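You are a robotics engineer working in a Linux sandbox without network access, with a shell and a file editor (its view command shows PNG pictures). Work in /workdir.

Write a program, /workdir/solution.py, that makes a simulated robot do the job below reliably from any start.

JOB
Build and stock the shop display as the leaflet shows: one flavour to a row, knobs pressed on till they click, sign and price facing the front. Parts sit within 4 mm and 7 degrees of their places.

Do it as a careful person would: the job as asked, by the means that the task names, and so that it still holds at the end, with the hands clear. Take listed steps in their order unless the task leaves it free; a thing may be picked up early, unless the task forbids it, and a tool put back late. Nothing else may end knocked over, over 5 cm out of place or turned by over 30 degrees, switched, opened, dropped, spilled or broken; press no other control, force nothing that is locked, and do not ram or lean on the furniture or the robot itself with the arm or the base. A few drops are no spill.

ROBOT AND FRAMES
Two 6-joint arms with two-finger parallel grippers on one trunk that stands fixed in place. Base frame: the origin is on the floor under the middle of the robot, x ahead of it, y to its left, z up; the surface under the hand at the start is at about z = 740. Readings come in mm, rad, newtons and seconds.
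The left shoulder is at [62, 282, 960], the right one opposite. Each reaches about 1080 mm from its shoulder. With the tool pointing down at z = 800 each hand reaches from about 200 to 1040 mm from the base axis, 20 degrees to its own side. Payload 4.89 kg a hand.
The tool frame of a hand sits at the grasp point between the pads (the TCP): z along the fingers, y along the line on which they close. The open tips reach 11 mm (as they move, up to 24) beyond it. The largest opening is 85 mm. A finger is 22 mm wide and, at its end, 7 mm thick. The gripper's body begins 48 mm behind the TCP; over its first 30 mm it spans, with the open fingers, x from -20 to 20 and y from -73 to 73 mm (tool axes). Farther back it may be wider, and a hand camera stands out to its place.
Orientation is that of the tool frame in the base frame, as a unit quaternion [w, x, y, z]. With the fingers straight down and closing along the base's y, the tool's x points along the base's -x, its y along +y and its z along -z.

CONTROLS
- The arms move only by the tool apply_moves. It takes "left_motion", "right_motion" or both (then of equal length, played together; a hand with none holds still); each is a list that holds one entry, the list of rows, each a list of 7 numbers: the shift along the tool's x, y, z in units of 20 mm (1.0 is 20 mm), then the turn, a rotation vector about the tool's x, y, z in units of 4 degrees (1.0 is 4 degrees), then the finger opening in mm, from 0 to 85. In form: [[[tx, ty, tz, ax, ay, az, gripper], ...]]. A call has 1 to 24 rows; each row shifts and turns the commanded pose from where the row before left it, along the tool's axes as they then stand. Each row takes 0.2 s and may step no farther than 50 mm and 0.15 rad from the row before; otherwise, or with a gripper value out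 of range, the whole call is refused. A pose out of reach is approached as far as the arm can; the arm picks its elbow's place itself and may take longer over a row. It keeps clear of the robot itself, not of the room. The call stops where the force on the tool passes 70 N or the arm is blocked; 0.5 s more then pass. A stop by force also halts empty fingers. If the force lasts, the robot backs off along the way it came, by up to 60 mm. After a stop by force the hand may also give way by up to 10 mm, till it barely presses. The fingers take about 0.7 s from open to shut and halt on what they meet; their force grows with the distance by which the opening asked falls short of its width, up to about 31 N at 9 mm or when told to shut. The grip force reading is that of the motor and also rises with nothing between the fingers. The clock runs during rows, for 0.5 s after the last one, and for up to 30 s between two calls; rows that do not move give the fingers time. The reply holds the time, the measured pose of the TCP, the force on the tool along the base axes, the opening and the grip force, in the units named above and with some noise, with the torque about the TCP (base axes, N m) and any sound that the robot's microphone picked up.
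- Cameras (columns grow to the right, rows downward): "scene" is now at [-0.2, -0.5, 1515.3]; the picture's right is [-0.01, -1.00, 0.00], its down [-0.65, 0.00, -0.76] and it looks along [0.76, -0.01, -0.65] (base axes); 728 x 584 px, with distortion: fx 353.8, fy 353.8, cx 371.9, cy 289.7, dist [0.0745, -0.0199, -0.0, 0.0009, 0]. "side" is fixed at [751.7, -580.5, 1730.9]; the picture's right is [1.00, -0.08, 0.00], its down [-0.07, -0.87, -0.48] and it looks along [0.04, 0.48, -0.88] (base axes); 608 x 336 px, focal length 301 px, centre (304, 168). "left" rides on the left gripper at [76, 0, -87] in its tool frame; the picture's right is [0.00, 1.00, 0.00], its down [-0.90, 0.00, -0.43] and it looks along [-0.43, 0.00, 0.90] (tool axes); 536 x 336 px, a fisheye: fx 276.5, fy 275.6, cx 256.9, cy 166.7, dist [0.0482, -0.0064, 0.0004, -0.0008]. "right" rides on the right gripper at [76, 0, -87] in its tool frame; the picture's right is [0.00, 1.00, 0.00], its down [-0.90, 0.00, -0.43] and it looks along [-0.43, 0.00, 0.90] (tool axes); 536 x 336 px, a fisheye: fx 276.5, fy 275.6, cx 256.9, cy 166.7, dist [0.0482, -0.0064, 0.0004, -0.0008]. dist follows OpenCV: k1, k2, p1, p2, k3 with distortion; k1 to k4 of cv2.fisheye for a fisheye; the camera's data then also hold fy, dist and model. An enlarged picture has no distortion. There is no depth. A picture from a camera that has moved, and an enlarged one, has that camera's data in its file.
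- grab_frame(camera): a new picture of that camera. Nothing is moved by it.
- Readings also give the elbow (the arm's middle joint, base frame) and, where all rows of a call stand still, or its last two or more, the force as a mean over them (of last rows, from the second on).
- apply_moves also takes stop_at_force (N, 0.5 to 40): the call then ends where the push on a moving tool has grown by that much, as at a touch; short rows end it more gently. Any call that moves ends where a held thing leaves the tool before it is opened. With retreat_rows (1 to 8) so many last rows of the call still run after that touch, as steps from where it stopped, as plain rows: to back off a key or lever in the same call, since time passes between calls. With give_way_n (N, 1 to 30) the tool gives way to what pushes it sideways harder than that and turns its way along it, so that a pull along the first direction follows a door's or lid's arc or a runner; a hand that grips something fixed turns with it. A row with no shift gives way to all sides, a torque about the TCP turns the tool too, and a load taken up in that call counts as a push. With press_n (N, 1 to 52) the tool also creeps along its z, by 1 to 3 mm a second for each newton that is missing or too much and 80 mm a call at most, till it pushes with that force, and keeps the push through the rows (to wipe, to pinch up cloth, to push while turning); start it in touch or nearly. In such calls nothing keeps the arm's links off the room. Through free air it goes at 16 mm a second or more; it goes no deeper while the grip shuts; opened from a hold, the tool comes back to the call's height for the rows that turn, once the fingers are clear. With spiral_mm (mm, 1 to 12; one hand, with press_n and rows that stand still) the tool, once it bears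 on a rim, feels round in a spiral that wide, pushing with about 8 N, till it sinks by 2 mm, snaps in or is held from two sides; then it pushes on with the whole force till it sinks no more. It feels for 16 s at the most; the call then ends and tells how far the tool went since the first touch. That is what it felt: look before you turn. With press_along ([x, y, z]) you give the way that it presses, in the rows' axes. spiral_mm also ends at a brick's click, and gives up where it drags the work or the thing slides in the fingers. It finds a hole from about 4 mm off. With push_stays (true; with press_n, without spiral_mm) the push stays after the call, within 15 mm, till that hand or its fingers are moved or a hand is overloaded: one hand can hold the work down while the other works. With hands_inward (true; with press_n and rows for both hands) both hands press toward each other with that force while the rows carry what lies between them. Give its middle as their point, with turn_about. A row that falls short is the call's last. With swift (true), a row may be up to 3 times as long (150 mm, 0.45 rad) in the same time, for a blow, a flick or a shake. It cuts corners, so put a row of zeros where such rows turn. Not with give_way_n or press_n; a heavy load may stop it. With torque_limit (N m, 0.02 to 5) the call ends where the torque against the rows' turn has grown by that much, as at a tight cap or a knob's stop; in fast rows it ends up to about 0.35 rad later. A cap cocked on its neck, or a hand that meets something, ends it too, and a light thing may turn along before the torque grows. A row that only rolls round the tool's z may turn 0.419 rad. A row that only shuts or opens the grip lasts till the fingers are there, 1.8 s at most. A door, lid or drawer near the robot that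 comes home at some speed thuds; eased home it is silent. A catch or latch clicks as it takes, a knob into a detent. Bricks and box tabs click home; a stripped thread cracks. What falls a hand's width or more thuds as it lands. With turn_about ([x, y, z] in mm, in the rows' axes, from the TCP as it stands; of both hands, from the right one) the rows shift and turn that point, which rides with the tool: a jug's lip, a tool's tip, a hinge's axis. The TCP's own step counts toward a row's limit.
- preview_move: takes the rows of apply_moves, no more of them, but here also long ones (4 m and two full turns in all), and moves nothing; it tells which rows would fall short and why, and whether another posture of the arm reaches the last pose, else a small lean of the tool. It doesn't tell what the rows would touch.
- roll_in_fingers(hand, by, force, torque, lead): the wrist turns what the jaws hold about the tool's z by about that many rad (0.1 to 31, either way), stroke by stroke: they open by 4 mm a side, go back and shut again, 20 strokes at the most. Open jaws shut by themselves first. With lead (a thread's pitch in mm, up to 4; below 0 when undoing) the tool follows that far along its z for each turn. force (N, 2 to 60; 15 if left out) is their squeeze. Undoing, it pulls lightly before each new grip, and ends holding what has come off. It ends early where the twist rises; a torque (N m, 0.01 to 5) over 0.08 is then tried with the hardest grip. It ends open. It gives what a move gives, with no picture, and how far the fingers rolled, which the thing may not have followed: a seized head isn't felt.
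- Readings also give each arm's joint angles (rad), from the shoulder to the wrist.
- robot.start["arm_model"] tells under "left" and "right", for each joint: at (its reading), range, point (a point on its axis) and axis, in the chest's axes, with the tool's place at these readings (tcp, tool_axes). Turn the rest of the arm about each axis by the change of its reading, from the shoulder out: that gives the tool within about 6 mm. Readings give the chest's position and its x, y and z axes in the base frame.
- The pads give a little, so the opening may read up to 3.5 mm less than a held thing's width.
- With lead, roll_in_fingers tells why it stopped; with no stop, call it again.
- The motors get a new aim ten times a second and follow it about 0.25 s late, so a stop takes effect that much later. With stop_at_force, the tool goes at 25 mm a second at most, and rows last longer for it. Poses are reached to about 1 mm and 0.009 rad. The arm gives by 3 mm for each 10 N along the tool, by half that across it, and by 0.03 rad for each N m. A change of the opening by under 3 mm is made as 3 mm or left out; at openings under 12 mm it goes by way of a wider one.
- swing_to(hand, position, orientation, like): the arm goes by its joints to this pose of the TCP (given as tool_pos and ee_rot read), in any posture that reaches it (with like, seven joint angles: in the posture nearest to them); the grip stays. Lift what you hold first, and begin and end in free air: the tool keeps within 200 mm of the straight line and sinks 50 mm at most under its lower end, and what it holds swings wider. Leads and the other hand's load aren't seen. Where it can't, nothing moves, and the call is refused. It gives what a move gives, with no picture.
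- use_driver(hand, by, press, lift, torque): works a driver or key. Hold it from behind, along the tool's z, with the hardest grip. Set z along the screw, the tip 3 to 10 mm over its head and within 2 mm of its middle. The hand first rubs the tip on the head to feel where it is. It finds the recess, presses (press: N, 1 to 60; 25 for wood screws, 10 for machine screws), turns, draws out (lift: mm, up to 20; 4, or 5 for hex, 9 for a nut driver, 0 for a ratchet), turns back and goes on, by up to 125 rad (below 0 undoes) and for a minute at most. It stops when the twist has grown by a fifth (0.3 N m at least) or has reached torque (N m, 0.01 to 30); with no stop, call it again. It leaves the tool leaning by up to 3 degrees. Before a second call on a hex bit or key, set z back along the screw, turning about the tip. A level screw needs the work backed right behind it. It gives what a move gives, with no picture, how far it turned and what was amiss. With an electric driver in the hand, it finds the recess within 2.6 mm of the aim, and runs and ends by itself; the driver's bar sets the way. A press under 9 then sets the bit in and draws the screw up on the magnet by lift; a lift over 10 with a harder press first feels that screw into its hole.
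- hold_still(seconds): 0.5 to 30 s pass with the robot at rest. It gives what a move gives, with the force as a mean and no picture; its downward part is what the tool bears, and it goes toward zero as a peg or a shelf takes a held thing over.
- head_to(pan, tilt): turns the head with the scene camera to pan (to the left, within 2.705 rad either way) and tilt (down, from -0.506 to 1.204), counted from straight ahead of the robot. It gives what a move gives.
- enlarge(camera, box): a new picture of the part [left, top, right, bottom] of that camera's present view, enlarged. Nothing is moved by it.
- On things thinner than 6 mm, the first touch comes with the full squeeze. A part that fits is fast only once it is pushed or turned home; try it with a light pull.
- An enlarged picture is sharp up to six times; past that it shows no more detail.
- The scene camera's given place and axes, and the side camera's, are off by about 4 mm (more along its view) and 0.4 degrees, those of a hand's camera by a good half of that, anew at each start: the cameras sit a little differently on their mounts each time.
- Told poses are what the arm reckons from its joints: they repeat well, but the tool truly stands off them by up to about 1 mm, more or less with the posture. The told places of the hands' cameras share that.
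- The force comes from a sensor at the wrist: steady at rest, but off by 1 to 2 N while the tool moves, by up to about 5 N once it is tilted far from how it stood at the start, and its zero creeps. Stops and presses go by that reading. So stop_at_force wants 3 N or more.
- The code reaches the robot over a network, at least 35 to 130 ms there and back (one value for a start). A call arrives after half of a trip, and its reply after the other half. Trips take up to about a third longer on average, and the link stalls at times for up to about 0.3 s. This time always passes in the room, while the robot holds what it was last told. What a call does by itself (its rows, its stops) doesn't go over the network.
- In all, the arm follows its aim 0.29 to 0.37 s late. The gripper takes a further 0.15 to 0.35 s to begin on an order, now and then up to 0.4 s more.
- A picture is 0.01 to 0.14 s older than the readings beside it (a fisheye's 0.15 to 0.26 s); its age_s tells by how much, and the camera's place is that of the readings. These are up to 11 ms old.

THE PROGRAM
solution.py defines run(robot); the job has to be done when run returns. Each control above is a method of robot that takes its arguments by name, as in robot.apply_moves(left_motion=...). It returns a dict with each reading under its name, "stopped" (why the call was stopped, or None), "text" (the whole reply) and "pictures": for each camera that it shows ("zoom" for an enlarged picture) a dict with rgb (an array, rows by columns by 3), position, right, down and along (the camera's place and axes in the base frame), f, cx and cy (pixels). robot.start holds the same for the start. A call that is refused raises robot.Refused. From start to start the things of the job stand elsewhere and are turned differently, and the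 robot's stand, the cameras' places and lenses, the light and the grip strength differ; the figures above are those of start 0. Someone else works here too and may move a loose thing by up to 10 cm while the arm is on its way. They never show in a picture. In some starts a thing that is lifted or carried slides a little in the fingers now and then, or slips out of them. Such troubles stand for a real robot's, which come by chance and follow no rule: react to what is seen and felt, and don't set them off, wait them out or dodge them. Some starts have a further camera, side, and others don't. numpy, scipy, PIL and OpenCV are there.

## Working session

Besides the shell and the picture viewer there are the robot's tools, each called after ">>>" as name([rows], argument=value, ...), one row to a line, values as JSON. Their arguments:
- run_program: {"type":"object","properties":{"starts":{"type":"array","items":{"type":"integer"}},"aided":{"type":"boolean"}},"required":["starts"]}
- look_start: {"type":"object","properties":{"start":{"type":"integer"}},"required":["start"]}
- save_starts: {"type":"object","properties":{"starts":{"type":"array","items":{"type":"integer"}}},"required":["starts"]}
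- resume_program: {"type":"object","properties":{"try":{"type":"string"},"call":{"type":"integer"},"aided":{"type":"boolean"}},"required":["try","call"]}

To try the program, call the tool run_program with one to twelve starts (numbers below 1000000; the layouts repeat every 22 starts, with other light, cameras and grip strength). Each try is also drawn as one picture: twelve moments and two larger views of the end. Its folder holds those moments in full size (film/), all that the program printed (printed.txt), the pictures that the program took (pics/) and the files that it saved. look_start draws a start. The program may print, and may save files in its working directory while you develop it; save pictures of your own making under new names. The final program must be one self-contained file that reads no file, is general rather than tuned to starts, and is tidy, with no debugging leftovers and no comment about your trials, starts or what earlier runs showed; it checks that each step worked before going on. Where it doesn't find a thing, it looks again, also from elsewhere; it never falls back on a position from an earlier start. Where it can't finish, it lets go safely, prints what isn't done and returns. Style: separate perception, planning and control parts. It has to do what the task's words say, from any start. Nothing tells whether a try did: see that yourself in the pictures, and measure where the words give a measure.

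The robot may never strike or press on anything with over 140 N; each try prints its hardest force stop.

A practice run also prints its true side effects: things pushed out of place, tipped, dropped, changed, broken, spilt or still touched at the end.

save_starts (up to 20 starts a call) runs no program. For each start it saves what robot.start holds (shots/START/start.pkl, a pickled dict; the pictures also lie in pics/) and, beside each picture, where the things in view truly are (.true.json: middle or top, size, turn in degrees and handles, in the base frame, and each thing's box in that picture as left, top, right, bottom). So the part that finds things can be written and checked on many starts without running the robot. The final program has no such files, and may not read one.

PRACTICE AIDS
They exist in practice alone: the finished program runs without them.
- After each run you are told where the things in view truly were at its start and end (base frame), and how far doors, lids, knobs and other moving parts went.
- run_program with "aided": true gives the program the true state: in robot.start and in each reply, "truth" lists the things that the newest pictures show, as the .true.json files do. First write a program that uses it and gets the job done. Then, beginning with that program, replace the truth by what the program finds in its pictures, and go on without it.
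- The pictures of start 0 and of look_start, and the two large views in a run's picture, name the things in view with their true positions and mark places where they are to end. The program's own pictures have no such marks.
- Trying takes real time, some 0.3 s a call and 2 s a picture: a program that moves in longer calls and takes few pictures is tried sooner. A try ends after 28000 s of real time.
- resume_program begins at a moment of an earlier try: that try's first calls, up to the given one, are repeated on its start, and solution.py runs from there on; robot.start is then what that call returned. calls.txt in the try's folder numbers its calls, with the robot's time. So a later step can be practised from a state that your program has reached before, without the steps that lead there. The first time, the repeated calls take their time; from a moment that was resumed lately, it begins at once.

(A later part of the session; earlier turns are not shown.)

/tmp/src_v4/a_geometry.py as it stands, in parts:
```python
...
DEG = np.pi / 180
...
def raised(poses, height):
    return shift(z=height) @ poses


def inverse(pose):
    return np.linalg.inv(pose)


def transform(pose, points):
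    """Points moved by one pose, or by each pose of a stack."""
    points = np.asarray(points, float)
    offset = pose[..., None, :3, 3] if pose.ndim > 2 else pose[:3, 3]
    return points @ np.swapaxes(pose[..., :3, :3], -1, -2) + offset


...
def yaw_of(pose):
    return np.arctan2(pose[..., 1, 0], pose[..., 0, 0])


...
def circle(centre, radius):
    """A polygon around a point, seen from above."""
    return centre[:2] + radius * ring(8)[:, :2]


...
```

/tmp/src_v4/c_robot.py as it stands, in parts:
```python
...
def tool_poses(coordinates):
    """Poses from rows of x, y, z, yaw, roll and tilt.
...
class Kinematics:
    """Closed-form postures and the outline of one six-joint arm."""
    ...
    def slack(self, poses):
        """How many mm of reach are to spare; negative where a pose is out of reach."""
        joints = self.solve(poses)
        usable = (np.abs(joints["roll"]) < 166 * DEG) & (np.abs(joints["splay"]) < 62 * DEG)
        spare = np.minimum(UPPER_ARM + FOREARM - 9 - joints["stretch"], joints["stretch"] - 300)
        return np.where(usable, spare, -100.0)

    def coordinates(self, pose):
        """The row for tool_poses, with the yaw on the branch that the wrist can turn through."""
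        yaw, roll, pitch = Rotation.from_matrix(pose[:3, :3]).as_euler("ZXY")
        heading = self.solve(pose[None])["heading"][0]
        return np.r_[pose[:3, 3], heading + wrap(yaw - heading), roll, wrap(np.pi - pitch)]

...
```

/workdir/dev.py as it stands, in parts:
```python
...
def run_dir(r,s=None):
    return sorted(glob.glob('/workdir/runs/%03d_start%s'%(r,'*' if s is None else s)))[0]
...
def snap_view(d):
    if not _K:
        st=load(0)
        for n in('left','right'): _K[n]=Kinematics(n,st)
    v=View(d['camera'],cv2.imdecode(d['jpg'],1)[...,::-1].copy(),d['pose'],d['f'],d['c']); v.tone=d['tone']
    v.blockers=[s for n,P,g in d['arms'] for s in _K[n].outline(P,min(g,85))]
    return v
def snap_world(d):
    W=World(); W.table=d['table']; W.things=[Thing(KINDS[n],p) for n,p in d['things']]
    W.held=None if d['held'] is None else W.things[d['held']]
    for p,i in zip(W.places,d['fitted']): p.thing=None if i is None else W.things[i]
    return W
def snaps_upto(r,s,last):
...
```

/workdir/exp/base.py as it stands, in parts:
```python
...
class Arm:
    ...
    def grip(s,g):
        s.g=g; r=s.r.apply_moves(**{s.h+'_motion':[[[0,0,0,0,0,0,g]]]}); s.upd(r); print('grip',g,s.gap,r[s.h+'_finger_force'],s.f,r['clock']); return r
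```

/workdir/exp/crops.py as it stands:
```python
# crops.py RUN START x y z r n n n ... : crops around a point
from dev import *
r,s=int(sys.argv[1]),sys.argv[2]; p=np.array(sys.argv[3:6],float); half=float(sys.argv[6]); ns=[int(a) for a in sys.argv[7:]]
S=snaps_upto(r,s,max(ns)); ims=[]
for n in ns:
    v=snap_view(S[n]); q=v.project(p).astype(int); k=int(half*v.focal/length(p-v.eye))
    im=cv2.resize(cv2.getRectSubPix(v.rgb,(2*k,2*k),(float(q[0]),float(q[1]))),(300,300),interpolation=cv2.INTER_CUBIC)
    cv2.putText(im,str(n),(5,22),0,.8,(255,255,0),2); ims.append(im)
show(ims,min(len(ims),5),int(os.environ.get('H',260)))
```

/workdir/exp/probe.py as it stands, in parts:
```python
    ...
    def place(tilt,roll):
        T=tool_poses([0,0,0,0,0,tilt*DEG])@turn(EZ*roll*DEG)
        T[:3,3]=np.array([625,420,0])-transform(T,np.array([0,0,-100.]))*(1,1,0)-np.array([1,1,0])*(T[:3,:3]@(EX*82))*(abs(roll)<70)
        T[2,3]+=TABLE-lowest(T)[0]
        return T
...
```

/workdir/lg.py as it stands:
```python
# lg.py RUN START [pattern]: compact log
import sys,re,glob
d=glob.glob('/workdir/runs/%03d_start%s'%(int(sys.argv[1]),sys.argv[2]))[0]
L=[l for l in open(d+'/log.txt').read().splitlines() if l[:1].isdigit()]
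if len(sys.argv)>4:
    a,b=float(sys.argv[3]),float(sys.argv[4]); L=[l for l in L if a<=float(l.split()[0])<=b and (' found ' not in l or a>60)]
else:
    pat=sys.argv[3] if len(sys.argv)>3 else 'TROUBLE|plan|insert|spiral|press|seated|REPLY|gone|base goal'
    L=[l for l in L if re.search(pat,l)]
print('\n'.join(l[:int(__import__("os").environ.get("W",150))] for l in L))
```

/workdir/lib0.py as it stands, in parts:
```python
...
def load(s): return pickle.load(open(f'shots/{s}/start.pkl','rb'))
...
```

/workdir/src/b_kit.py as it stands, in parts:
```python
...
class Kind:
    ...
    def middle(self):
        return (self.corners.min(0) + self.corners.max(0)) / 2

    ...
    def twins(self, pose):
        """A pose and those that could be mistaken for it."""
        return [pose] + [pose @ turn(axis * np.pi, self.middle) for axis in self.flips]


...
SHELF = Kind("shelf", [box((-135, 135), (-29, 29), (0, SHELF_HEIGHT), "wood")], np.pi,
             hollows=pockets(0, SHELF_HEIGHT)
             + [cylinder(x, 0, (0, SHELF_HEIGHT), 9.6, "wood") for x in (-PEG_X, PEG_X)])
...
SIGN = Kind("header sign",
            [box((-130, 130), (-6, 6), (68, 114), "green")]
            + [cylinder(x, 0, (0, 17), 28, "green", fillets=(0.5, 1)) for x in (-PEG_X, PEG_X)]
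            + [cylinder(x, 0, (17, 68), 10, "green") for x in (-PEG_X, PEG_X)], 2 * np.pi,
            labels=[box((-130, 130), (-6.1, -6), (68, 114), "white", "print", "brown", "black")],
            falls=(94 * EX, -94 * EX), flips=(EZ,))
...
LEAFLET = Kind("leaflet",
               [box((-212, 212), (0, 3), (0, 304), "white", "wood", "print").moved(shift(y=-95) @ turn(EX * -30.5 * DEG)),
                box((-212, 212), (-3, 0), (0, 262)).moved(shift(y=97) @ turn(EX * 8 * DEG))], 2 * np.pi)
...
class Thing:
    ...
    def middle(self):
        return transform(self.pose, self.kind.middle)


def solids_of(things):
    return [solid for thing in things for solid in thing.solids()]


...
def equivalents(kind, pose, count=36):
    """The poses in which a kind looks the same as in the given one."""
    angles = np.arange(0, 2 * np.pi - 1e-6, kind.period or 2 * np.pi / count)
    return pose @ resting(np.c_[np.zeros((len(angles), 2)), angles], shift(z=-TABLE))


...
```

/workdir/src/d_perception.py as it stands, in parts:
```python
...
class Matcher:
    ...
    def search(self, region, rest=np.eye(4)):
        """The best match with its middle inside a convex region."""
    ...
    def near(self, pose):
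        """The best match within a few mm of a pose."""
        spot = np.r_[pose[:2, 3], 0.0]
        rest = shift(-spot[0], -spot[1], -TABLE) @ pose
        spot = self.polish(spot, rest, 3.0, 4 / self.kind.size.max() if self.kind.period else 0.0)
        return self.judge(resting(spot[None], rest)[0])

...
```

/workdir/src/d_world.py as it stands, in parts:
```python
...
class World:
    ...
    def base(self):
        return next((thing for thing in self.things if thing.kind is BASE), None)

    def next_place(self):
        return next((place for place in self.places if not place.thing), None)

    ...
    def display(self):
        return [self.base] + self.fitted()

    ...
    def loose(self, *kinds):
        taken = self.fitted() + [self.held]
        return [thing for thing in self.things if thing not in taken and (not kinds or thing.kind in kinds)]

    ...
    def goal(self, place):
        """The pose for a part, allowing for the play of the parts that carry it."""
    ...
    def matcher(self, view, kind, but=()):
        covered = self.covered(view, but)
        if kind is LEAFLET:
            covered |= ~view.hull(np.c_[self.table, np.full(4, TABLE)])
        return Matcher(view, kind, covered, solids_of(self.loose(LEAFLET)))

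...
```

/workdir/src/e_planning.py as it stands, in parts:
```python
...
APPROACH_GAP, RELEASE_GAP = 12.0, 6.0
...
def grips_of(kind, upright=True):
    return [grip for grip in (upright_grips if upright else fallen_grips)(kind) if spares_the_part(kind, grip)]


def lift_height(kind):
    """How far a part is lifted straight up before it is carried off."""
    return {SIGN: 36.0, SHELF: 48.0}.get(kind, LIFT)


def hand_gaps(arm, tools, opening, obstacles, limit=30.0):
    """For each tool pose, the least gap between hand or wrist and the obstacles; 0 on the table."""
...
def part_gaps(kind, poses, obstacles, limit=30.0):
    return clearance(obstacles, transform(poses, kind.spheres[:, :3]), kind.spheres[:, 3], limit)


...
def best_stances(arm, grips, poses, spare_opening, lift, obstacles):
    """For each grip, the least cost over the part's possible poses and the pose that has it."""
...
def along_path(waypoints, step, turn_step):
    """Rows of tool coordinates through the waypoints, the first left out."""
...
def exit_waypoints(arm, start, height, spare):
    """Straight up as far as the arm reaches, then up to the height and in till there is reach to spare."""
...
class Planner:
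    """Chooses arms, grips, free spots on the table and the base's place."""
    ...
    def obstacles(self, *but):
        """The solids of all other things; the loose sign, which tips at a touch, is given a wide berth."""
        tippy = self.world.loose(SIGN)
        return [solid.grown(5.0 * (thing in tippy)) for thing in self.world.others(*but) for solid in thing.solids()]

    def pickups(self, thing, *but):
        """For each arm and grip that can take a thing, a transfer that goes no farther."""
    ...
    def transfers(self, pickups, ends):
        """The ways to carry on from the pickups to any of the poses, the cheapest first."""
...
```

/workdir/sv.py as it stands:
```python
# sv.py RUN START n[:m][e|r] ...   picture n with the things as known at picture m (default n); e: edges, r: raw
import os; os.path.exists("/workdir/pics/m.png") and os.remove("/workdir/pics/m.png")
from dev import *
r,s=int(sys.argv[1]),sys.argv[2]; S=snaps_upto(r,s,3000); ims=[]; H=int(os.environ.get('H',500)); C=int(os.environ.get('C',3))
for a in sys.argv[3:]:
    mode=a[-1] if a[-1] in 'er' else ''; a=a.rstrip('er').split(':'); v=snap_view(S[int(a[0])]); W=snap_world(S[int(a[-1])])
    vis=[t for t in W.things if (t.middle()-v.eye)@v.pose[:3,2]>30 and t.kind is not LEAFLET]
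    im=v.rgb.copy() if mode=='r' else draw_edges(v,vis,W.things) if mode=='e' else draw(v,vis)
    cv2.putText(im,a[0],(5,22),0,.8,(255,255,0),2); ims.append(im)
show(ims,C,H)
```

```bash
cd /workdir && tail -5 runs/022_start202/log.txt; H=330 python3 exp/crops.py 22 202 622 112 756 70 31 33; cp pics/m.png pics/m1.png; H=330 python3 exp/crops.py 22 202 645 -13 768 70 572 607 610 612; python3 -c "
import cv2,numpy as np
a,b=cv2.imread('pics/m1.png'),cv2.imread('pics/m.png'); cv2.imwrite('pics/m.png',cv2.resize(np.hstack([a,b]),None,fx=.7,fy=.7))"
```

```text
1124 side price block [7.2 6.2 -3.3 7.2]
1124 seated price block 1.02 0.26 [-0.6 -0.3 -0.8]
1124   fit header sign 0.86 647 [-0.0 0.1 -0.6 -0.2 -0.2 -0.1]
1124 side header sign [6.0 3.7]
1124 seated header sign 0.65 0.18 [0.3 -0.0 -0.6]
```

View /workdir/pics/m.png

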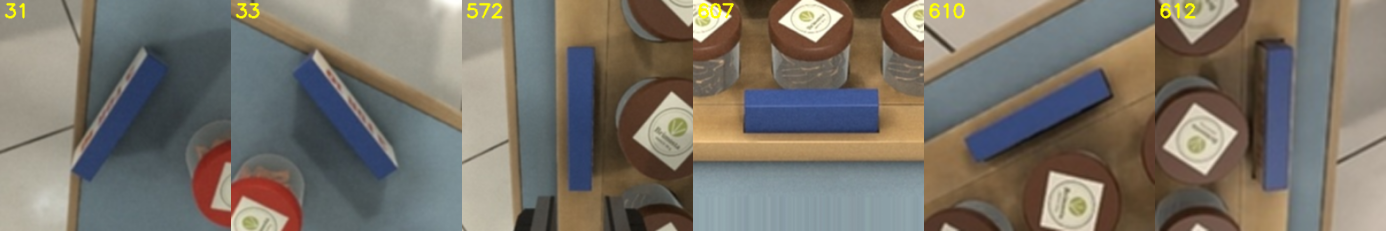

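```bash
cd /workdir && W=130 python3 lg.py 22 207 470 490 | awk '!s[$0]++' | head -30; awk '$2>466 && $2<490' runs/022_start207/moves.txt | cut -c1-170; W=130 python3 lg.py 22 207 560 590 | awk '!s[$0]++' | head -30
```

```text
471 REPLY None {'heard': 'snap'}
471 press True -3.80 [-3.3 -1.4 27.2]
476 pic 267 right
476 display [0.1 -0.3 0.0] 0.92 409
476   fit knob 0.96 106 [-0.1 0.3 0.0 0.0 -0.0 0.0]
476 plan right knob False header sign right 1.65 [-86.1 0.0 0.0]
484 pic 270 scene
484 pic 271 right
484 not seen header sign [890.3 -410.0] 0.22 0.91
484 TROUBLE the header sign is not where it was
490 pic 273 scene
490 pic 274 scene
490 pic 275 scene
#263 468.6 r [763.1 35.3 828.2] [0.0 0.0 0.0] gap 21.9 F [-0.7 0.1 0.3] T [-0.03, -0.04, -0.03] {'stop_at_force': 6.0} stopped in row 11 (right hand): the force on the to
#264 470.8 r [764.2 35.4 822.4] [0.0 0.0 0.0] gap 21.3 F [-3.3 -1.4 27.2] T [-0.03, 0.05, -0.04] {'press_n': 32.0, 'press_along': [0.003918943126287843, 0.000808607264055
#265 473.3 r [764.1 35.4 822.7] [-0.1 0.0 0.3] gap 28.4 F [-0.1 -0.3 -0.3] T [0.03, -0.03, 0.0]   
#266 475.8 r [763.5 35.2 871.1] [-0.7 -0.2 -16.3] gap 28.4 F [0.0 0.3 -0.8] T [-0.04, -0.02, -0.03]   
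#268 482.5 r [883.3 -407.7 874.0] [1.2 0.1 -6.7] gap 24.3 F [0.2 1.2 12.9] T [0.06, -0.32, -0.02]   
#269 483.5 r [883.3 -407.8 873.9] [1.2 -0.0 -6.8] gap 24.3 F [0.2 1.2 12.6] T [0.07, -0.31, -0.02]   
#272 489.6 r [478.9 -599.5 1046.7] [-1.1 0.5 -3.3] gap 24.3 F [-0.4 0.5 -1.0] T [-0.08, -0.06, -0.04]   
560 gripped header sign 10.00 [-0.1 0.2 -0.2]
567 pic 315 right
567   fit header sign 0.90 63 [-1.4 0.3 0.2 -0.0 -0.2 0.0]
568 settle 0 [0.3 0.6 -0.0]
575 pic 321 scene
575 not seen knob [868.3 -449.8] 0.15 0.16
575 pic 322 right
583 pic 325 right
588 pic 327 right
588 identified None [790.8 -407.3 797.0]
588 TROUBLE the header sign is not seen from close by
```

```bash
cd /workdir && awk '$2>440 && $2<530' runs/022_start207/moves.txt | cut -c1-125; grep -n "" runs/022_start207/calls.txt | awk -F: '$1>=263 && $1<=270' | cut -c1-260; H=330 C=3 python3 sv.py 22 207 267 270 271
```

```text
#245 440.2 r [837.6 -77.9 889.2] [0.2 0.2 0.1] gap 64.5 F [-0.1 0.0 -1.6] T [-0.01, -0.02, -0.03]   
#248 446.1 r [624.1 -178.6 832.7] [-0.1 0.0 -0.2] gap 34.3 F [0.3 0.1 0.1] T [-0.02, 0.02, -0.01]   
#250 449.9 r [624.7 -178.4 770.1] [0.5 0.2 0.2] gap 34.3 F [-0.1 0.0 -0.3] T [-0.03, -0.02, -0.02] {'stop_at_force': 7.0}  
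#252 451.1 r [624.5 -178.5 768.1] [0.4 0.2 0.4] gap 34.3 F [-0.2 0.3 -0.3] T [-0.06, -0.04, -0.01]   
#253 452.8 r [624.5 -178.5 768.2] [0.4 0.2 0.5] gap 21.9 F [-0.1 0.3 -0.3] T [-0.06, -0.04, -0.01]   
#254 455.0 r [623.5 -178.6 832.8] [-0.6 0.1 0.1] gap 21.9 F [0.0 -0.3 -1.3] T [0.03, -0.02, -0.05]   
#255 458.1 r [762.7 34.9 890.7] [-0.6 0.2 -0.0] gap 21.9 F [0.7 0.1 -0.8] T [-0.03, 0.09, -0.03]   
#257 459.3 r [763.2 34.9 891.2] [-0.1 0.3 0.4] gap 21.9 F [0.3 0.2 -0.4] T [-0.04, 0.0, -0.04]   
#258 462.3 r [763.5 34.8 841.3] [0.2 0.2 0.1] gap 21.9 F [-0.1 0.1 -0.2] T [-0.02, -0.03, -0.01] {'stop_at_force': 8.0}  
#259 463.4 r [763.6 34.9 840.1] [1.0 0.4 -1.0] gap 21.9 F [-0.5 0.3 0.1] T [-0.06, -0.07, -0.02]   
#260 464.4 r [762.5 35.1 841.2] [0.5 0.6 -0.6] gap 21.9 F [-0.7 -0.3 -0.3] T [0.02, -0.11, -0.03]   
#262 465.8 r [762.5 35.0 841.1] [0.0 0.6 -0.7] gap 21.9 F [-0.4 -0.2 -0.2] T [0.01, -0.08, -0.02]   
#263 468.6 r [763.1 35.3 828.2] [0.0 0.0 0.0] gap 21.9 F [-0.7 0.1 0.3] T [-0.03, -0.04, -0.03] {'stop_at_force': 6.0} stoppe
#264 470.8 r [764.2 35.4 822.4] [0.0 0.0 0.0] gap 21.3 F [-3.3 -1.4 27.2] T [-0.03, 0.05, -0.04] {'press_n': 32.0, 'press_alo
#265 473.3 r [764.1 35.4 822.7] [-0.1 0.0 0.3] gap 28.4 F [-0.1 -0.3 -0.3] T [0.03, -0.03, 0.0]   
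#266 475.8 r [763.5 35.2 871.1] [-0.7 -0.2 -16.3] gap 28.4 F [0.0 0.3 -0.8] T [-0.04, -0.02, -0.03]   
#268 482.5 r [883.3 -407.7 874.0] [1.2 0.1 -6.7] gap 24.3 F [0.2 1.2 12.9] T [0.06, -0.32, -0.02]   
#269 483.5 r [883.3 -407.8 873.9] [1.2 -0.0 -6.8] gap 24.3 F [0.2 1.2 12.6] T [0.07, -0.31, -0.02]   
#272 489.6 r [478.9 -599.5 1046.7] [-1.1 0.5 -3.3] gap 24.3 F [-0.4 0.5 -1.0] T [-0.08, -0.06, -0.04]   
#276 496.5 r [916.4 -391.6 967.3] [0.6 -1.3 -0.9] gap 24.3 F [-0.2 0.1 -0.8] T [-0.01, -0.04, -0.01]   
#277 498.6 r [916.4 -391.6 967.4] [0.6 -1.3 -0.8] gap 85.3 F [0.0 -0.1 -0.8] T [0.02, -0.02, 0.0]   
#279 503.5 r [917.4 -417.2 966.6] [1.1 -1.2 -1.6] gap 85.3 F [-0.2 0.3 -0.5] T [-0.06, -0.05, -0.03]   
#281 514.0 r [902.8 -289.9 803.8] [1.1 -1.4 -1.2] gap 21.6 F [0.2 -0.2 -0.2] T [0.02, 0.01, -0.02]   
#284 515.4 r [901.8 -288.6 805.1] [1.2 -1.9 -1.0] gap 21.6 F [0.0 -0.3 -0.6] T [0.03, -0.04, -0.03]   
#285 517.8 r [901.7 -288.4 771.2] [1.1 -1.7 -0.9] gap 21.6 F [-0.5 -0.3 -0.2] T [0.04, -0.1, -0.02] {'stop_at_force': 7.0}  
#288 519.3 r [901.8 -288.3 769.3] [1.3 -2.1 -0.4] gap 21.6 F [-0.2 -0.5 -0.1] T [0.07, -0.06, -0.01]   
#289 521.1 r [901.8 -288.3 769.3] [1.3 -2.1 -0.4] gap 10.0 F [-0.6 -0.5 0.7] T [0.01, -0.01, -0.05]   
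#290 523.0 r [901.5 -288.5 805.1] [1.0 -2.3 -0.6] gap 9.7 F [-0.4 -0.4 -2.2] T [0.1, -0.04, -0.04]   
#291 525.8 r [685.3 -290.4 804.7] [1.0 -0.6 -0.3] gap 9.7 F [-0.1 -0.3 0.1] T [-0.08, -0.04, -0.04]   
#293 527.2 r [683.9 -289.3 795.6] [1.1 0.0 -0.3] gap 9.7 F [0.2 -0.5 -0.2] T [-0.07, -0.01, -0.03]   
#294 529.0 r [683.9 -289.7 777.3] [1.1 -0.4 -0.6] gap 10.0 F [-0.7 -0.1 -0.2] T [-0.1, -0.12, -0.05] {'stop_at_force': 8.0}  
263:263 468.6 s apply_moves
264:264 470.8 s apply_moves
265:265 473.3 s apply_moves
266:266 475.8 s apply_moves
267:267 475.8 s enlarge
268:268 482.5 s apply_moves
269:269 483.5 s apply_moves
270:270 483.6 s enlarge
```

View /workdir/pics/m.png

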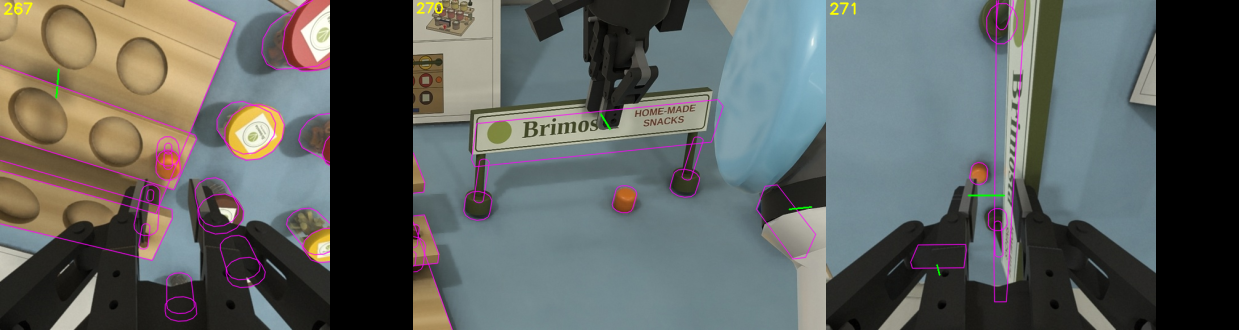

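```bash
cd /workdir && for s in 202 203 204 205 206 207 209 210 211; do grep -A3 "press_n': 32" runs/022_start$s/moves.txt | grep -v '^--' | awk -v s=$s '{printf "%s z=%s e=%s F=%s | ", $1, $6, $9, $15; if (NR%4==0) print s}'; done; grep -A3 "press_n': 9" runs/022_start*/moves.txt | cut -c1-130 | head -20
```

```text
#311 z=821.8] e=0.0] F=31.7] | #312 z=822.0] e=0.2] F=0.1] | #313 z=871.3] e=-15.5] F=-0.5] | #315 z=1036.9] e=-13.1] F=-0.3] | 202
#350 z=821.9] e=0.0] F=32.5] | #351 z=822.1] e=0.2] F=0.0] | #352 z=870.4] e=-16.5] F=-0.2] | #354 z=1039.1] e=-10.9] F=-0.2] | 202
#264 z=821.8] e=0.0] F=32.0] | #265 z=822.0] e=0.2] F=-0.2] | #266 z=868.9] e=-17.9] F=0.2] | #268 z=816.2] e=-16.7] F=0.1] | 203
#285 z=821.7] e=0.0] F=33.2] | #286 z=822.0] e=0.3] F=-0.3] | #287 z=870.2] e=-16.5] F=-0.7] | #289 z=839.1] e=-17.7] F=0.3] | 203
#291 z=821.6] e=0.0] F=31.8] | #292 z=821.9] e=0.3] F=0.4] | #293 z=870.0] e=-16.6] F=-0.4] | #295 z=1034.1] e=-15.9] F=0.2] | 204
#333 z=822.2] e=0.0] F=32.3] | #334 z=822.4] e=0.2] F=0.5] | #335 z=870.8] e=-16.4] F=0.1] | #337 z=1037.5] e=-12.5] F=0.3] | 204
#261 z=822.3] e=0.0] F=31.4] | #262 z=822.5] e=0.2] F=0.5] | #263 z=870.7] e=-16.6] F=0.1] | #265 z=817.1] e=-15.8] F=0.7] | 205
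#283 z=822.4] e=0.0] F=29.7] | #284 z=822.6] e=0.2] F=0.5] | #285 z=872.4] e=-15.0] F=0.1] | #287 z=1038.7] e=-11.3] F=0.3] | 205
#268 z=821.8] e=0.0] F=32.0] | #269 z=822.0] e=0.2] F=0.1] | #270 z=868.9] e=-17.9] F=-0.5] | #272 z=813.6] e=-19.3] F=-0.1] | 206
#290 z=821.7] e=0.0] F=31.4] | #291 z=821.8] e=0.1] F=0.2] | #292 z=870.3] e=-16.4] F=-0.4] | #294 z=1035.5] e=-14.5] F=-0.8] | 206
#264 z=822.4] e=0.0] F=27.2] | #265 z=822.7] e=0.3] F=-0.3] | #266 z=871.1] e=-16.3] F=-0.8] | #268 z=874.0] e=-6.7] F=12.9] | 207
#232 z=821.0] e=0.0] F=31.5] | #233 z=821.2] e=0.2] F=0.0] | #234 z=869.9] e=-16.1] F=-0.8] | #236 z=1037.2] e=-12.8] F=-0.2] | 209
#254 z=822.0] e=0.0] F=32.7] | #255 z=822.2] e=0.2] F=1.3] | #256 z=871.0] e=-16.0] F=-0.3] | #258 z=838.9] e=-17.9] F=0.8] | 209
#239 z=825.7] e=0.0] F=31.1] | #240 z=825.8] e=0.1] F=-0.1] | #241 z=872.9] e=-17.8] F=-0.6] | #243 z=816.3] e=-16.6] F=0.1] | 210
#260 z=825.3] e=0.0] F=32.2] | #261 z=825.5] e=0.2] F=-0.2] | #262 z=874.0] e=-16.3] F=-0.6] | #264 z=1037.6] e=-12.4] F=-0.6] | 210
#235 z=822.8] e=0.0] F=32.4] | #236 z=822.9] e=0.1] F=-0.1] | #237 z=869.7] e=-18.1] F=-0.7] | #239 z=817.4] e=-17.6] F=-1.2] | 211
#256 z=823.7] e=0.0] F=30.9] | #257 z=823.9] e=0.2] F=-0.3] | #258 z=871.6] e=-17.1] F=-1.3] | #260 z=840.8] e=-16.0] F=-0.1] | 211
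runs/022_start202/moves.txt:#310 584.9 l [758.5 104.1 827.6] [0.0 0.0 0.0] gap 21.1 F [0.1 0.6 1.6] T [-0.05, 0.0, 0.03] {'press_n
runs/022_start202/moves.txt-#311 587.2 l [760.1 103.6 821.8] [0.0 0.0 0.0] gap 21.1 F [-3.1 0.7 31.7] T [-0.1, 0.3, 0.03] {'press_
runs/022_start202/moves.txt-#312 590.0 l [760.4 103.7 822.0] [0.3 0.1 0.2] gap 27.4 F [0.5 0.6 0.1] T [-0.08, 0.07, 0.02]   
runs/022_start202/moves.txt-#313 592.5 l [759.0 103.3 871.3] [-1.1 -0.3 -15.5] gap 27.4 F [0.3 0.2 -0.5] T [-0.04, 0.05, 0.02]   
--
runs/022_start203/moves.txt:#284 544.0 r [744.7 -225.3 827.5] [0.0 0.0 0.0] gap 21.9 F [2.1 0.9 7.3] T [-0.23, -0.05, -0.02] {'pre
runs/022_start203/moves.txt-#285 546.3 r [745.3 -225.3 821.7] [0.0 0.0 0.0] gap 21.9 F [-2.8 -0.1 33.2] T [-0.3, 0.15, 0.02] {'pre
runs/022_start203/moves.txt-#286 548.9 r [745.6 -225.3 822.0] [0.3 0.0 0.3] gap 28.1 F [-0.2 1.4 -0.3] T [-0.2, 0.0, 0.0]   
runs/022_start203/moves.txt-#287 551.4 r [742.5 -224.9 870.2] [-2.8 0.4 -16.5] gap 28.1 F [-0.9 1.4 -0.7] T [-0.22, -0.11, -0.03] 
--
runs/022_start204/moves.txt:#290 552.4 l [792.6 96.8 827.4] [0.0 0.0 0.0] gap 21.6 F [0.2 0.4 0.7] T [-0.06, -0.01, 0.03] {'press_
runs/022_start204/moves.txt-#291 554.7 l [794.0 96.3 821.6] [0.0 0.0 0.0] gap 21.6 F [-4.6 2.5 31.8] T [0.11, 0.25, -0.03] {'press
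runs/022_start204/moves.txt-#292 557.3 l [794.0 96.4 821.9] [0.0 0.1 0.3] gap 27.6 F [0.2 -0.3 0.4] T [0.01, 0.02, 0.01]   
runs/022_start204/moves.txt-#293 559.8 l [792.5 96.5 870.0] [-1.5 0.2 -16.6] gap 27.6 F [-0.2 -0.1 -0.4] T [-0.02, -0.05, 0.02]   
--
runs/022_start210/moves.txt:#218 401.7 r [818.8 -30.9 842.3] [0.0 0.0 0.0] gap 58.0 F [0.2 0.2 0.4] T [-0.14, 0.02, 0.02] {'press_
runs/022_start210/moves.txt-#219 403.4 r [818.9 -30.9 842.3] [0.1 0.0 0.0] gap 64.1 F [0.3 0.6 -0.2] T [-0.08, 0.03, 0.02]   
runs/022_start210/moves.txt-#220 405.5 r [818.8 -31.1 890.2] [0.0 -0.2 -0.1] gap 64.1 F [0.2 0.1 -0.4] T [-0.03, 0.02, -0.02]   
runs/022_start210/moves.txt-#223 409.2 r [761.6 -200.1 832.3] [0.0 0.3 -0.6] gap 34.0 F [0.0 0.0 0.3] T [0.01, -0.02, 0.01]   
--
```

```bash
cd /workdir && H=330 C=4 python3 sv.py 22 207 321 322 325 327; cat > exp/dbg1.py <<'E'
from dev import *
S=snaps_upto(22,207,330)
V=[snap_view(S[n]) for n in (325,327)]; W=snap_world(S[325]); t=W.loose(SIGN)[0]; W.things.remove(t)
ms=[W.matcher(v,SIGN) for v in V]
for m in ms:
    for p in SIGN.twins(t.pose): x=m.near(p); print(round(x.score,2),round(x.share,2))
    for rest in SIGN.rests:
        x=m.search(circle(t.middle(),110),rest); print(rest[2,2].round(2),None if x.pose is None else (transform(x.pose,SIGN.middle).round(1),round(x.score,2),round(x.share,2)))
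E
python3 exp/dbg1.py
```

```text
0.24 1.0
0.2 1.0
1.0 (array([ 795.8, -411.7,  797. ]), np.float64(0.25), np.float64(1.0))
-0.07 (array([ 788.2, -504. ,  751.2]), np.float64(-0.27), np.float64(0.7))
-0.07 (array([ 835.2, -329. ,  751.2]), np.float64(-0.27), np.float64(0.71))
0.29 1.0
0.1 1.0
1.0 (array([ 795.8, -410.6,  797. ]), np.float64(0.32), np.float64(1.0))
-0.07 (array([ 737.2, -521. ,  751.2]), np.float64(-0.32), np.float64(0.6))
-0.07 (array([ 839.2, -330. ,  751.2]), np.float64(-0.14), np.float64(0.74))
```

View /workdir/pics/m.png

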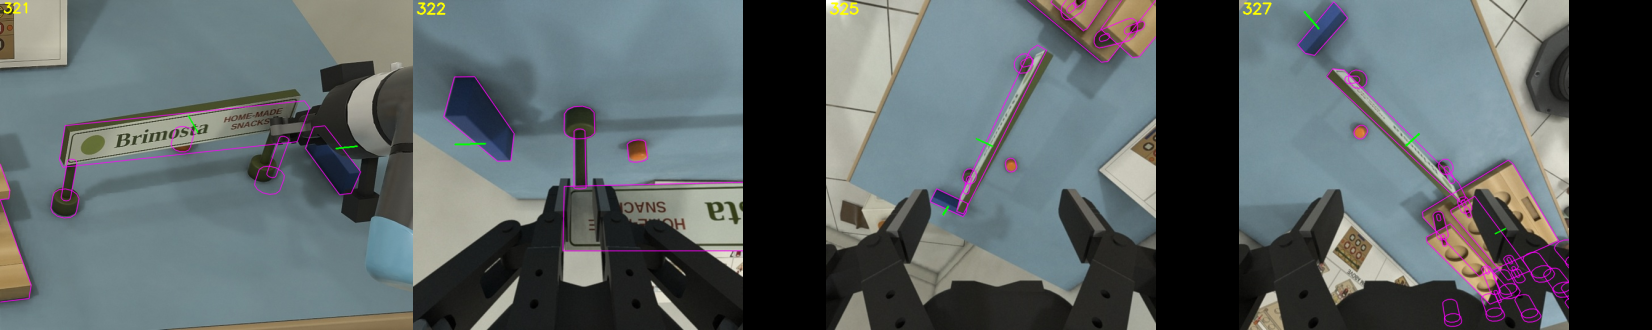

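```bash
cd /workdir && cat > exp/dbg1.py <<'E'
from dev import *
import re
np.set_printoptions(precision=1,suppress=True)
L=[l for l in open(run_dir(22,208)+'/log.txt')]
n=[int(l.split()[2]) for l in L if ' pic ' in l and float(l.split()[0])<=362][-1]
S=snaps_upto(22,208,n+5); m=min(k for k in S if k>n); W=snap_world(S[m]); st=load(0); arms=[Kinematics(a,st) for a in('left','right')]
P=Planner(W,arms); place=W.next_place(); t=W.loose(SHELF)[0]; print(place.name,W.base.pose[:3,3],t.pose[:3,3])
pk=P.pickups(t); print('pickups',[(p.arm.name[0],round(p.cost,1),p.grip.tool[:3,2].round(2)) for p in pk][:20])
for a in arms:
    c,ps=best_stances(a,grips_of(SHELF),equivalents(SHELF,W.goal(place)),RELEASE_GAP,lift_height(SHELF),P.obstacles(t)); print(a.name,c.round(1))
    c,ps=best_stances(a,grips_of(SHELF),equivalents(SHELF,W.goal(place)),RELEASE_GAP,lift_height(SHELF),solids_of(W.display())); print(a.name,c.round(1))
print([round(x.cost,1) for x in P.transfers(pk,equivalents(SHELF,W.goal(place)))])
print([(x.kind.name,x.pose[:2,3]) for x in W.loose(LEAFLET,SIGN)],yaw_of(W.loose(LEAFLET)[0].pose)/DEG)
E
python3 exp/dbg1.py; grep -E "plan|seated" runs/022_start208/log.txt | head -20
```

```text
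top shelf [754.8 -77.9 740. ] [ 868.1 -456.9  740. ]
pickups [('r', np.float64(1.8), array([-0.4,  0. , -0.9])), ('r', np.float64(1.4), array([-0.3,  0. , -1. ])), ('r', np.float64(4.7), array([-0.1,  0. , -1. ])), ('r', np.float64(0.8), array([ 0.,  0., -1.])), ('r', np.float64(0.9), array([ 0.1,  0. , -1. ])), ('r', np.float64(1.2), array([ 0.3,  0. , -1. ])), ('r', np.float64(1.6), array([ 0.4,  0. , -0.9])), ('r', np.float64(3.4), array([-0.4,  0. , -0.9])), ('r', np.float64(3.4), array([-0.3,  0. , -1. ])), ('r', np.float64(2.4), array([-0.1,  0. , -1. ])), ('r', np.float64(2.3), array([ 0.,  0., -1.])), ('r', np.float64(2.4), array([ 0.1,  0. , -1. ])), ('r', np.float64(2.7), array([ 0.3,  0. , -1. ])), ('r', np.float64(3.2), array([ 0.4,  0. , -0.9])), ('r', np.float64(3.3), array([-0.4,  0. , -0.9])), ('r', np.float64(2.9), array([-0.3,  0. , -1. ])), ('r', np.float64(2.6), array([-0.1,  0. , -1. ])), ('r', np.float64(2.7), array([ 0.1,  0. , -1. ])), ('r', np.float64(2.7), array([ 0.3,  0. , -1. ])), ('r', np.float64(3.1), array([ 0.4,  0. , -0.9]))]
left [1.2 1.3 inf inf inf 0.9 0.8 1.2 1.7 inf inf 1.2 0.8 0.9 1.2 1.1 1.6 inf
 inf 1.3 0.8]
left [1.2 1.3 inf inf inf 0.9 0.8 1.2 1.7 inf inf 1.2 0.8 0.9 1.2 1.1 1.6 inf
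 inf 1.3 0.8]
right [1.1 0.9 0.8 0.8 0.8 0.9 1.  1.1 0.8 0.8 0.8 0.9 0.9 1.  1.1 1.  0.8 0.8
 0.8 0.9 0.9]
right [1.1 0.9 0.8 0.8 0.8 0.9 1.  1.1 0.8 0.8 0.8 0.9 0.9 1.  1.1 1.  0.8 0.8
 0.8 0.9 0.9]
[np.float64(1.6), np.float64(1.7), np.float64(2.1), np.float64(2.3), np.float64(2.6), np.float64(2.9), np.float64(3.1), np.float64(3.2), np.float64(3.3), np.float64(3.5), np.float64(3.5), np.float64(3.6), np.float64(3.6), np.float64(3.9), np.float64(4.1), np.float64(4.1), np.float64(4.3), np.float64(4.4), np.float64(4.4), np.float64(5.5)]
[('leaflet', array([1142.5,  -63.3])), ('header sign', array([ 896.5, -539.8]))] -94.06109886380668
125 plan left tall post True tall post right 1.53 [21.1 0.0 16.0]
157 seated left tall post 0.23 0.08 [0.1 -0.2 -0.0]
157 plan right tall post True tall post right 1.10 [11.0 0.0 -0.1]
199 seated right tall post 0.37 0.08 [-0.3 0.2 -0.1]
199 plan left short post True short post right 8.92 [111.0 0.1 -31.9]
247 seated left short post 0.16 0.01 [0.1 -0.1 0.0]
247 plan right short post False header sign right 2.47 [1.0 0.0 8.0]
282 plan right short post True short post right 4.34 [11.0 0.0 31.9]
316 seated right short post 0.35 0.11 [0.3 0.1 0.1]
316 plan middle shelf True shelf right 1.58 [91.1 -0.1 0.0]
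362 seated middle shelf 0.24 0.08 [0.2 -0.1 -0.0]
362 plan top shelf False shelf right 1.62 [-89.0 0.0 0.0]
396 plan top shelf False shelf right 1.67 [-89.0 0.0 0.0]
422 plan top shelf False header sign right 1.14 [1.0 0.0 0.0]
451 plan top shelf False knob right 1.10 [1.0 0.0 0.0]
463 plan top shelf False knob right 1.10 [1.0 0.0 0.0]
497 plan top shelf False knob right 1.10 [1.0 0.0 0.0]
524 plan top shelf False price block right 1.65 [-89.0 0.0 0.0]
568 plan top shelf False shelf right 1.68 [-89.0 0.0 0.0]
599 plan top shelf False shelf right 1.67 [-89.0 0.0 0.0]
```

```bash
cd /workdir && cat >> exp/dbg1.py <<'E'
T=P.transfers(pk,equivalents(SHELF,W.goal(place)))
for x in T[:3]:
    a=x.arm; s,e=(raised(p@x.grip.tool,48) for p in (x.start,x.end)); cs,ce=a.coordinates(s),a.coordinates(e); print(cs[:3],cs[3:]/DEG,ce[:3],ce[3:]/DEG)
    ob=P.obstacles(t)
    for rise,spare in ((0,4),(50,4),(115,70),(200,170)):
        h=max(cs[2],ce[2])+rise; out,back=(exit_waypoints(a,q,h,spare) for q in (cs,ce)); r=[]
        for wp in ([cs]+out,[out[1],back[1]],[ce]+back):
            tools=tool_poses(np.vstack([wp[0],along_path(wp,12,.07)])); poses=tools@inverse(x.grip.tool)
            r.append((a.slack(tools).min(),hand_gaps(a,tools,58,ob).min(),part_gaps(SHELF,poses,ob).min()))
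        print(rise,spare,np.array(r).ravel())
E
python3 exp/dbg1.py | tail -15
```

```text
[ 868.1 -456.9  809. ] [-83.5  -0.   -0. ] [835.9 -76.3 888.9] [91.2  0.1  0. ]
0 4 [ 89.6  30.  -14.6  50.3  26.7   8.8  50.3  30.   25. ]
50 4 [ 76.1  30.  -14.6  37.5  30.   30.   37.5  30.   25. ]
115 70 [ 54.   30.  -14.6  76.4  30.   30.   16.4  30.   25. ]
200 170 [ 17.8  30.  -14.6 170.4  30.   30.    4.9  30.   25. ]
[ 867.9 -454.9  810.4] [-83.5  -0.    8. ] [836.  -78.4 890.3] [91.2  0.1  8. ]
0 4 [ 95.6  30.  -14.6  64.1  27.4   8.8  64.1  30.   25. ]
50 4 [ 82.3  30.  -14.6  51.3  30.   30.   51.3  30.   25. ]
115 70 [ 60.4  30.  -14.6  75.1  30.   30.   30.1  30.   25. ]
200 170 [ 24.4  30.  -14.6 170.7  30.   30.    3.4  30.   25. ]
[ 867.6 -452.5  811.3] [-83.5  -0.   16. ] [836.  -80.7 891.2] [91.2  0.1 16. ]
0 4 [100.7  30.  -14.6  77.3  27.1   8.8  77.3  30.   25. ]
50 4 [ 88.   30.  -14.6  64.8  30.   30.   64.8  30.   25. ]
115 70 [ 66.7  30.  -14.6  73.9  30.   30.   43.9  30.   25. ]
200 170 [ 31.4  30.  -14.6 171.4  30.   30.    9.4  30.   25. ]
```

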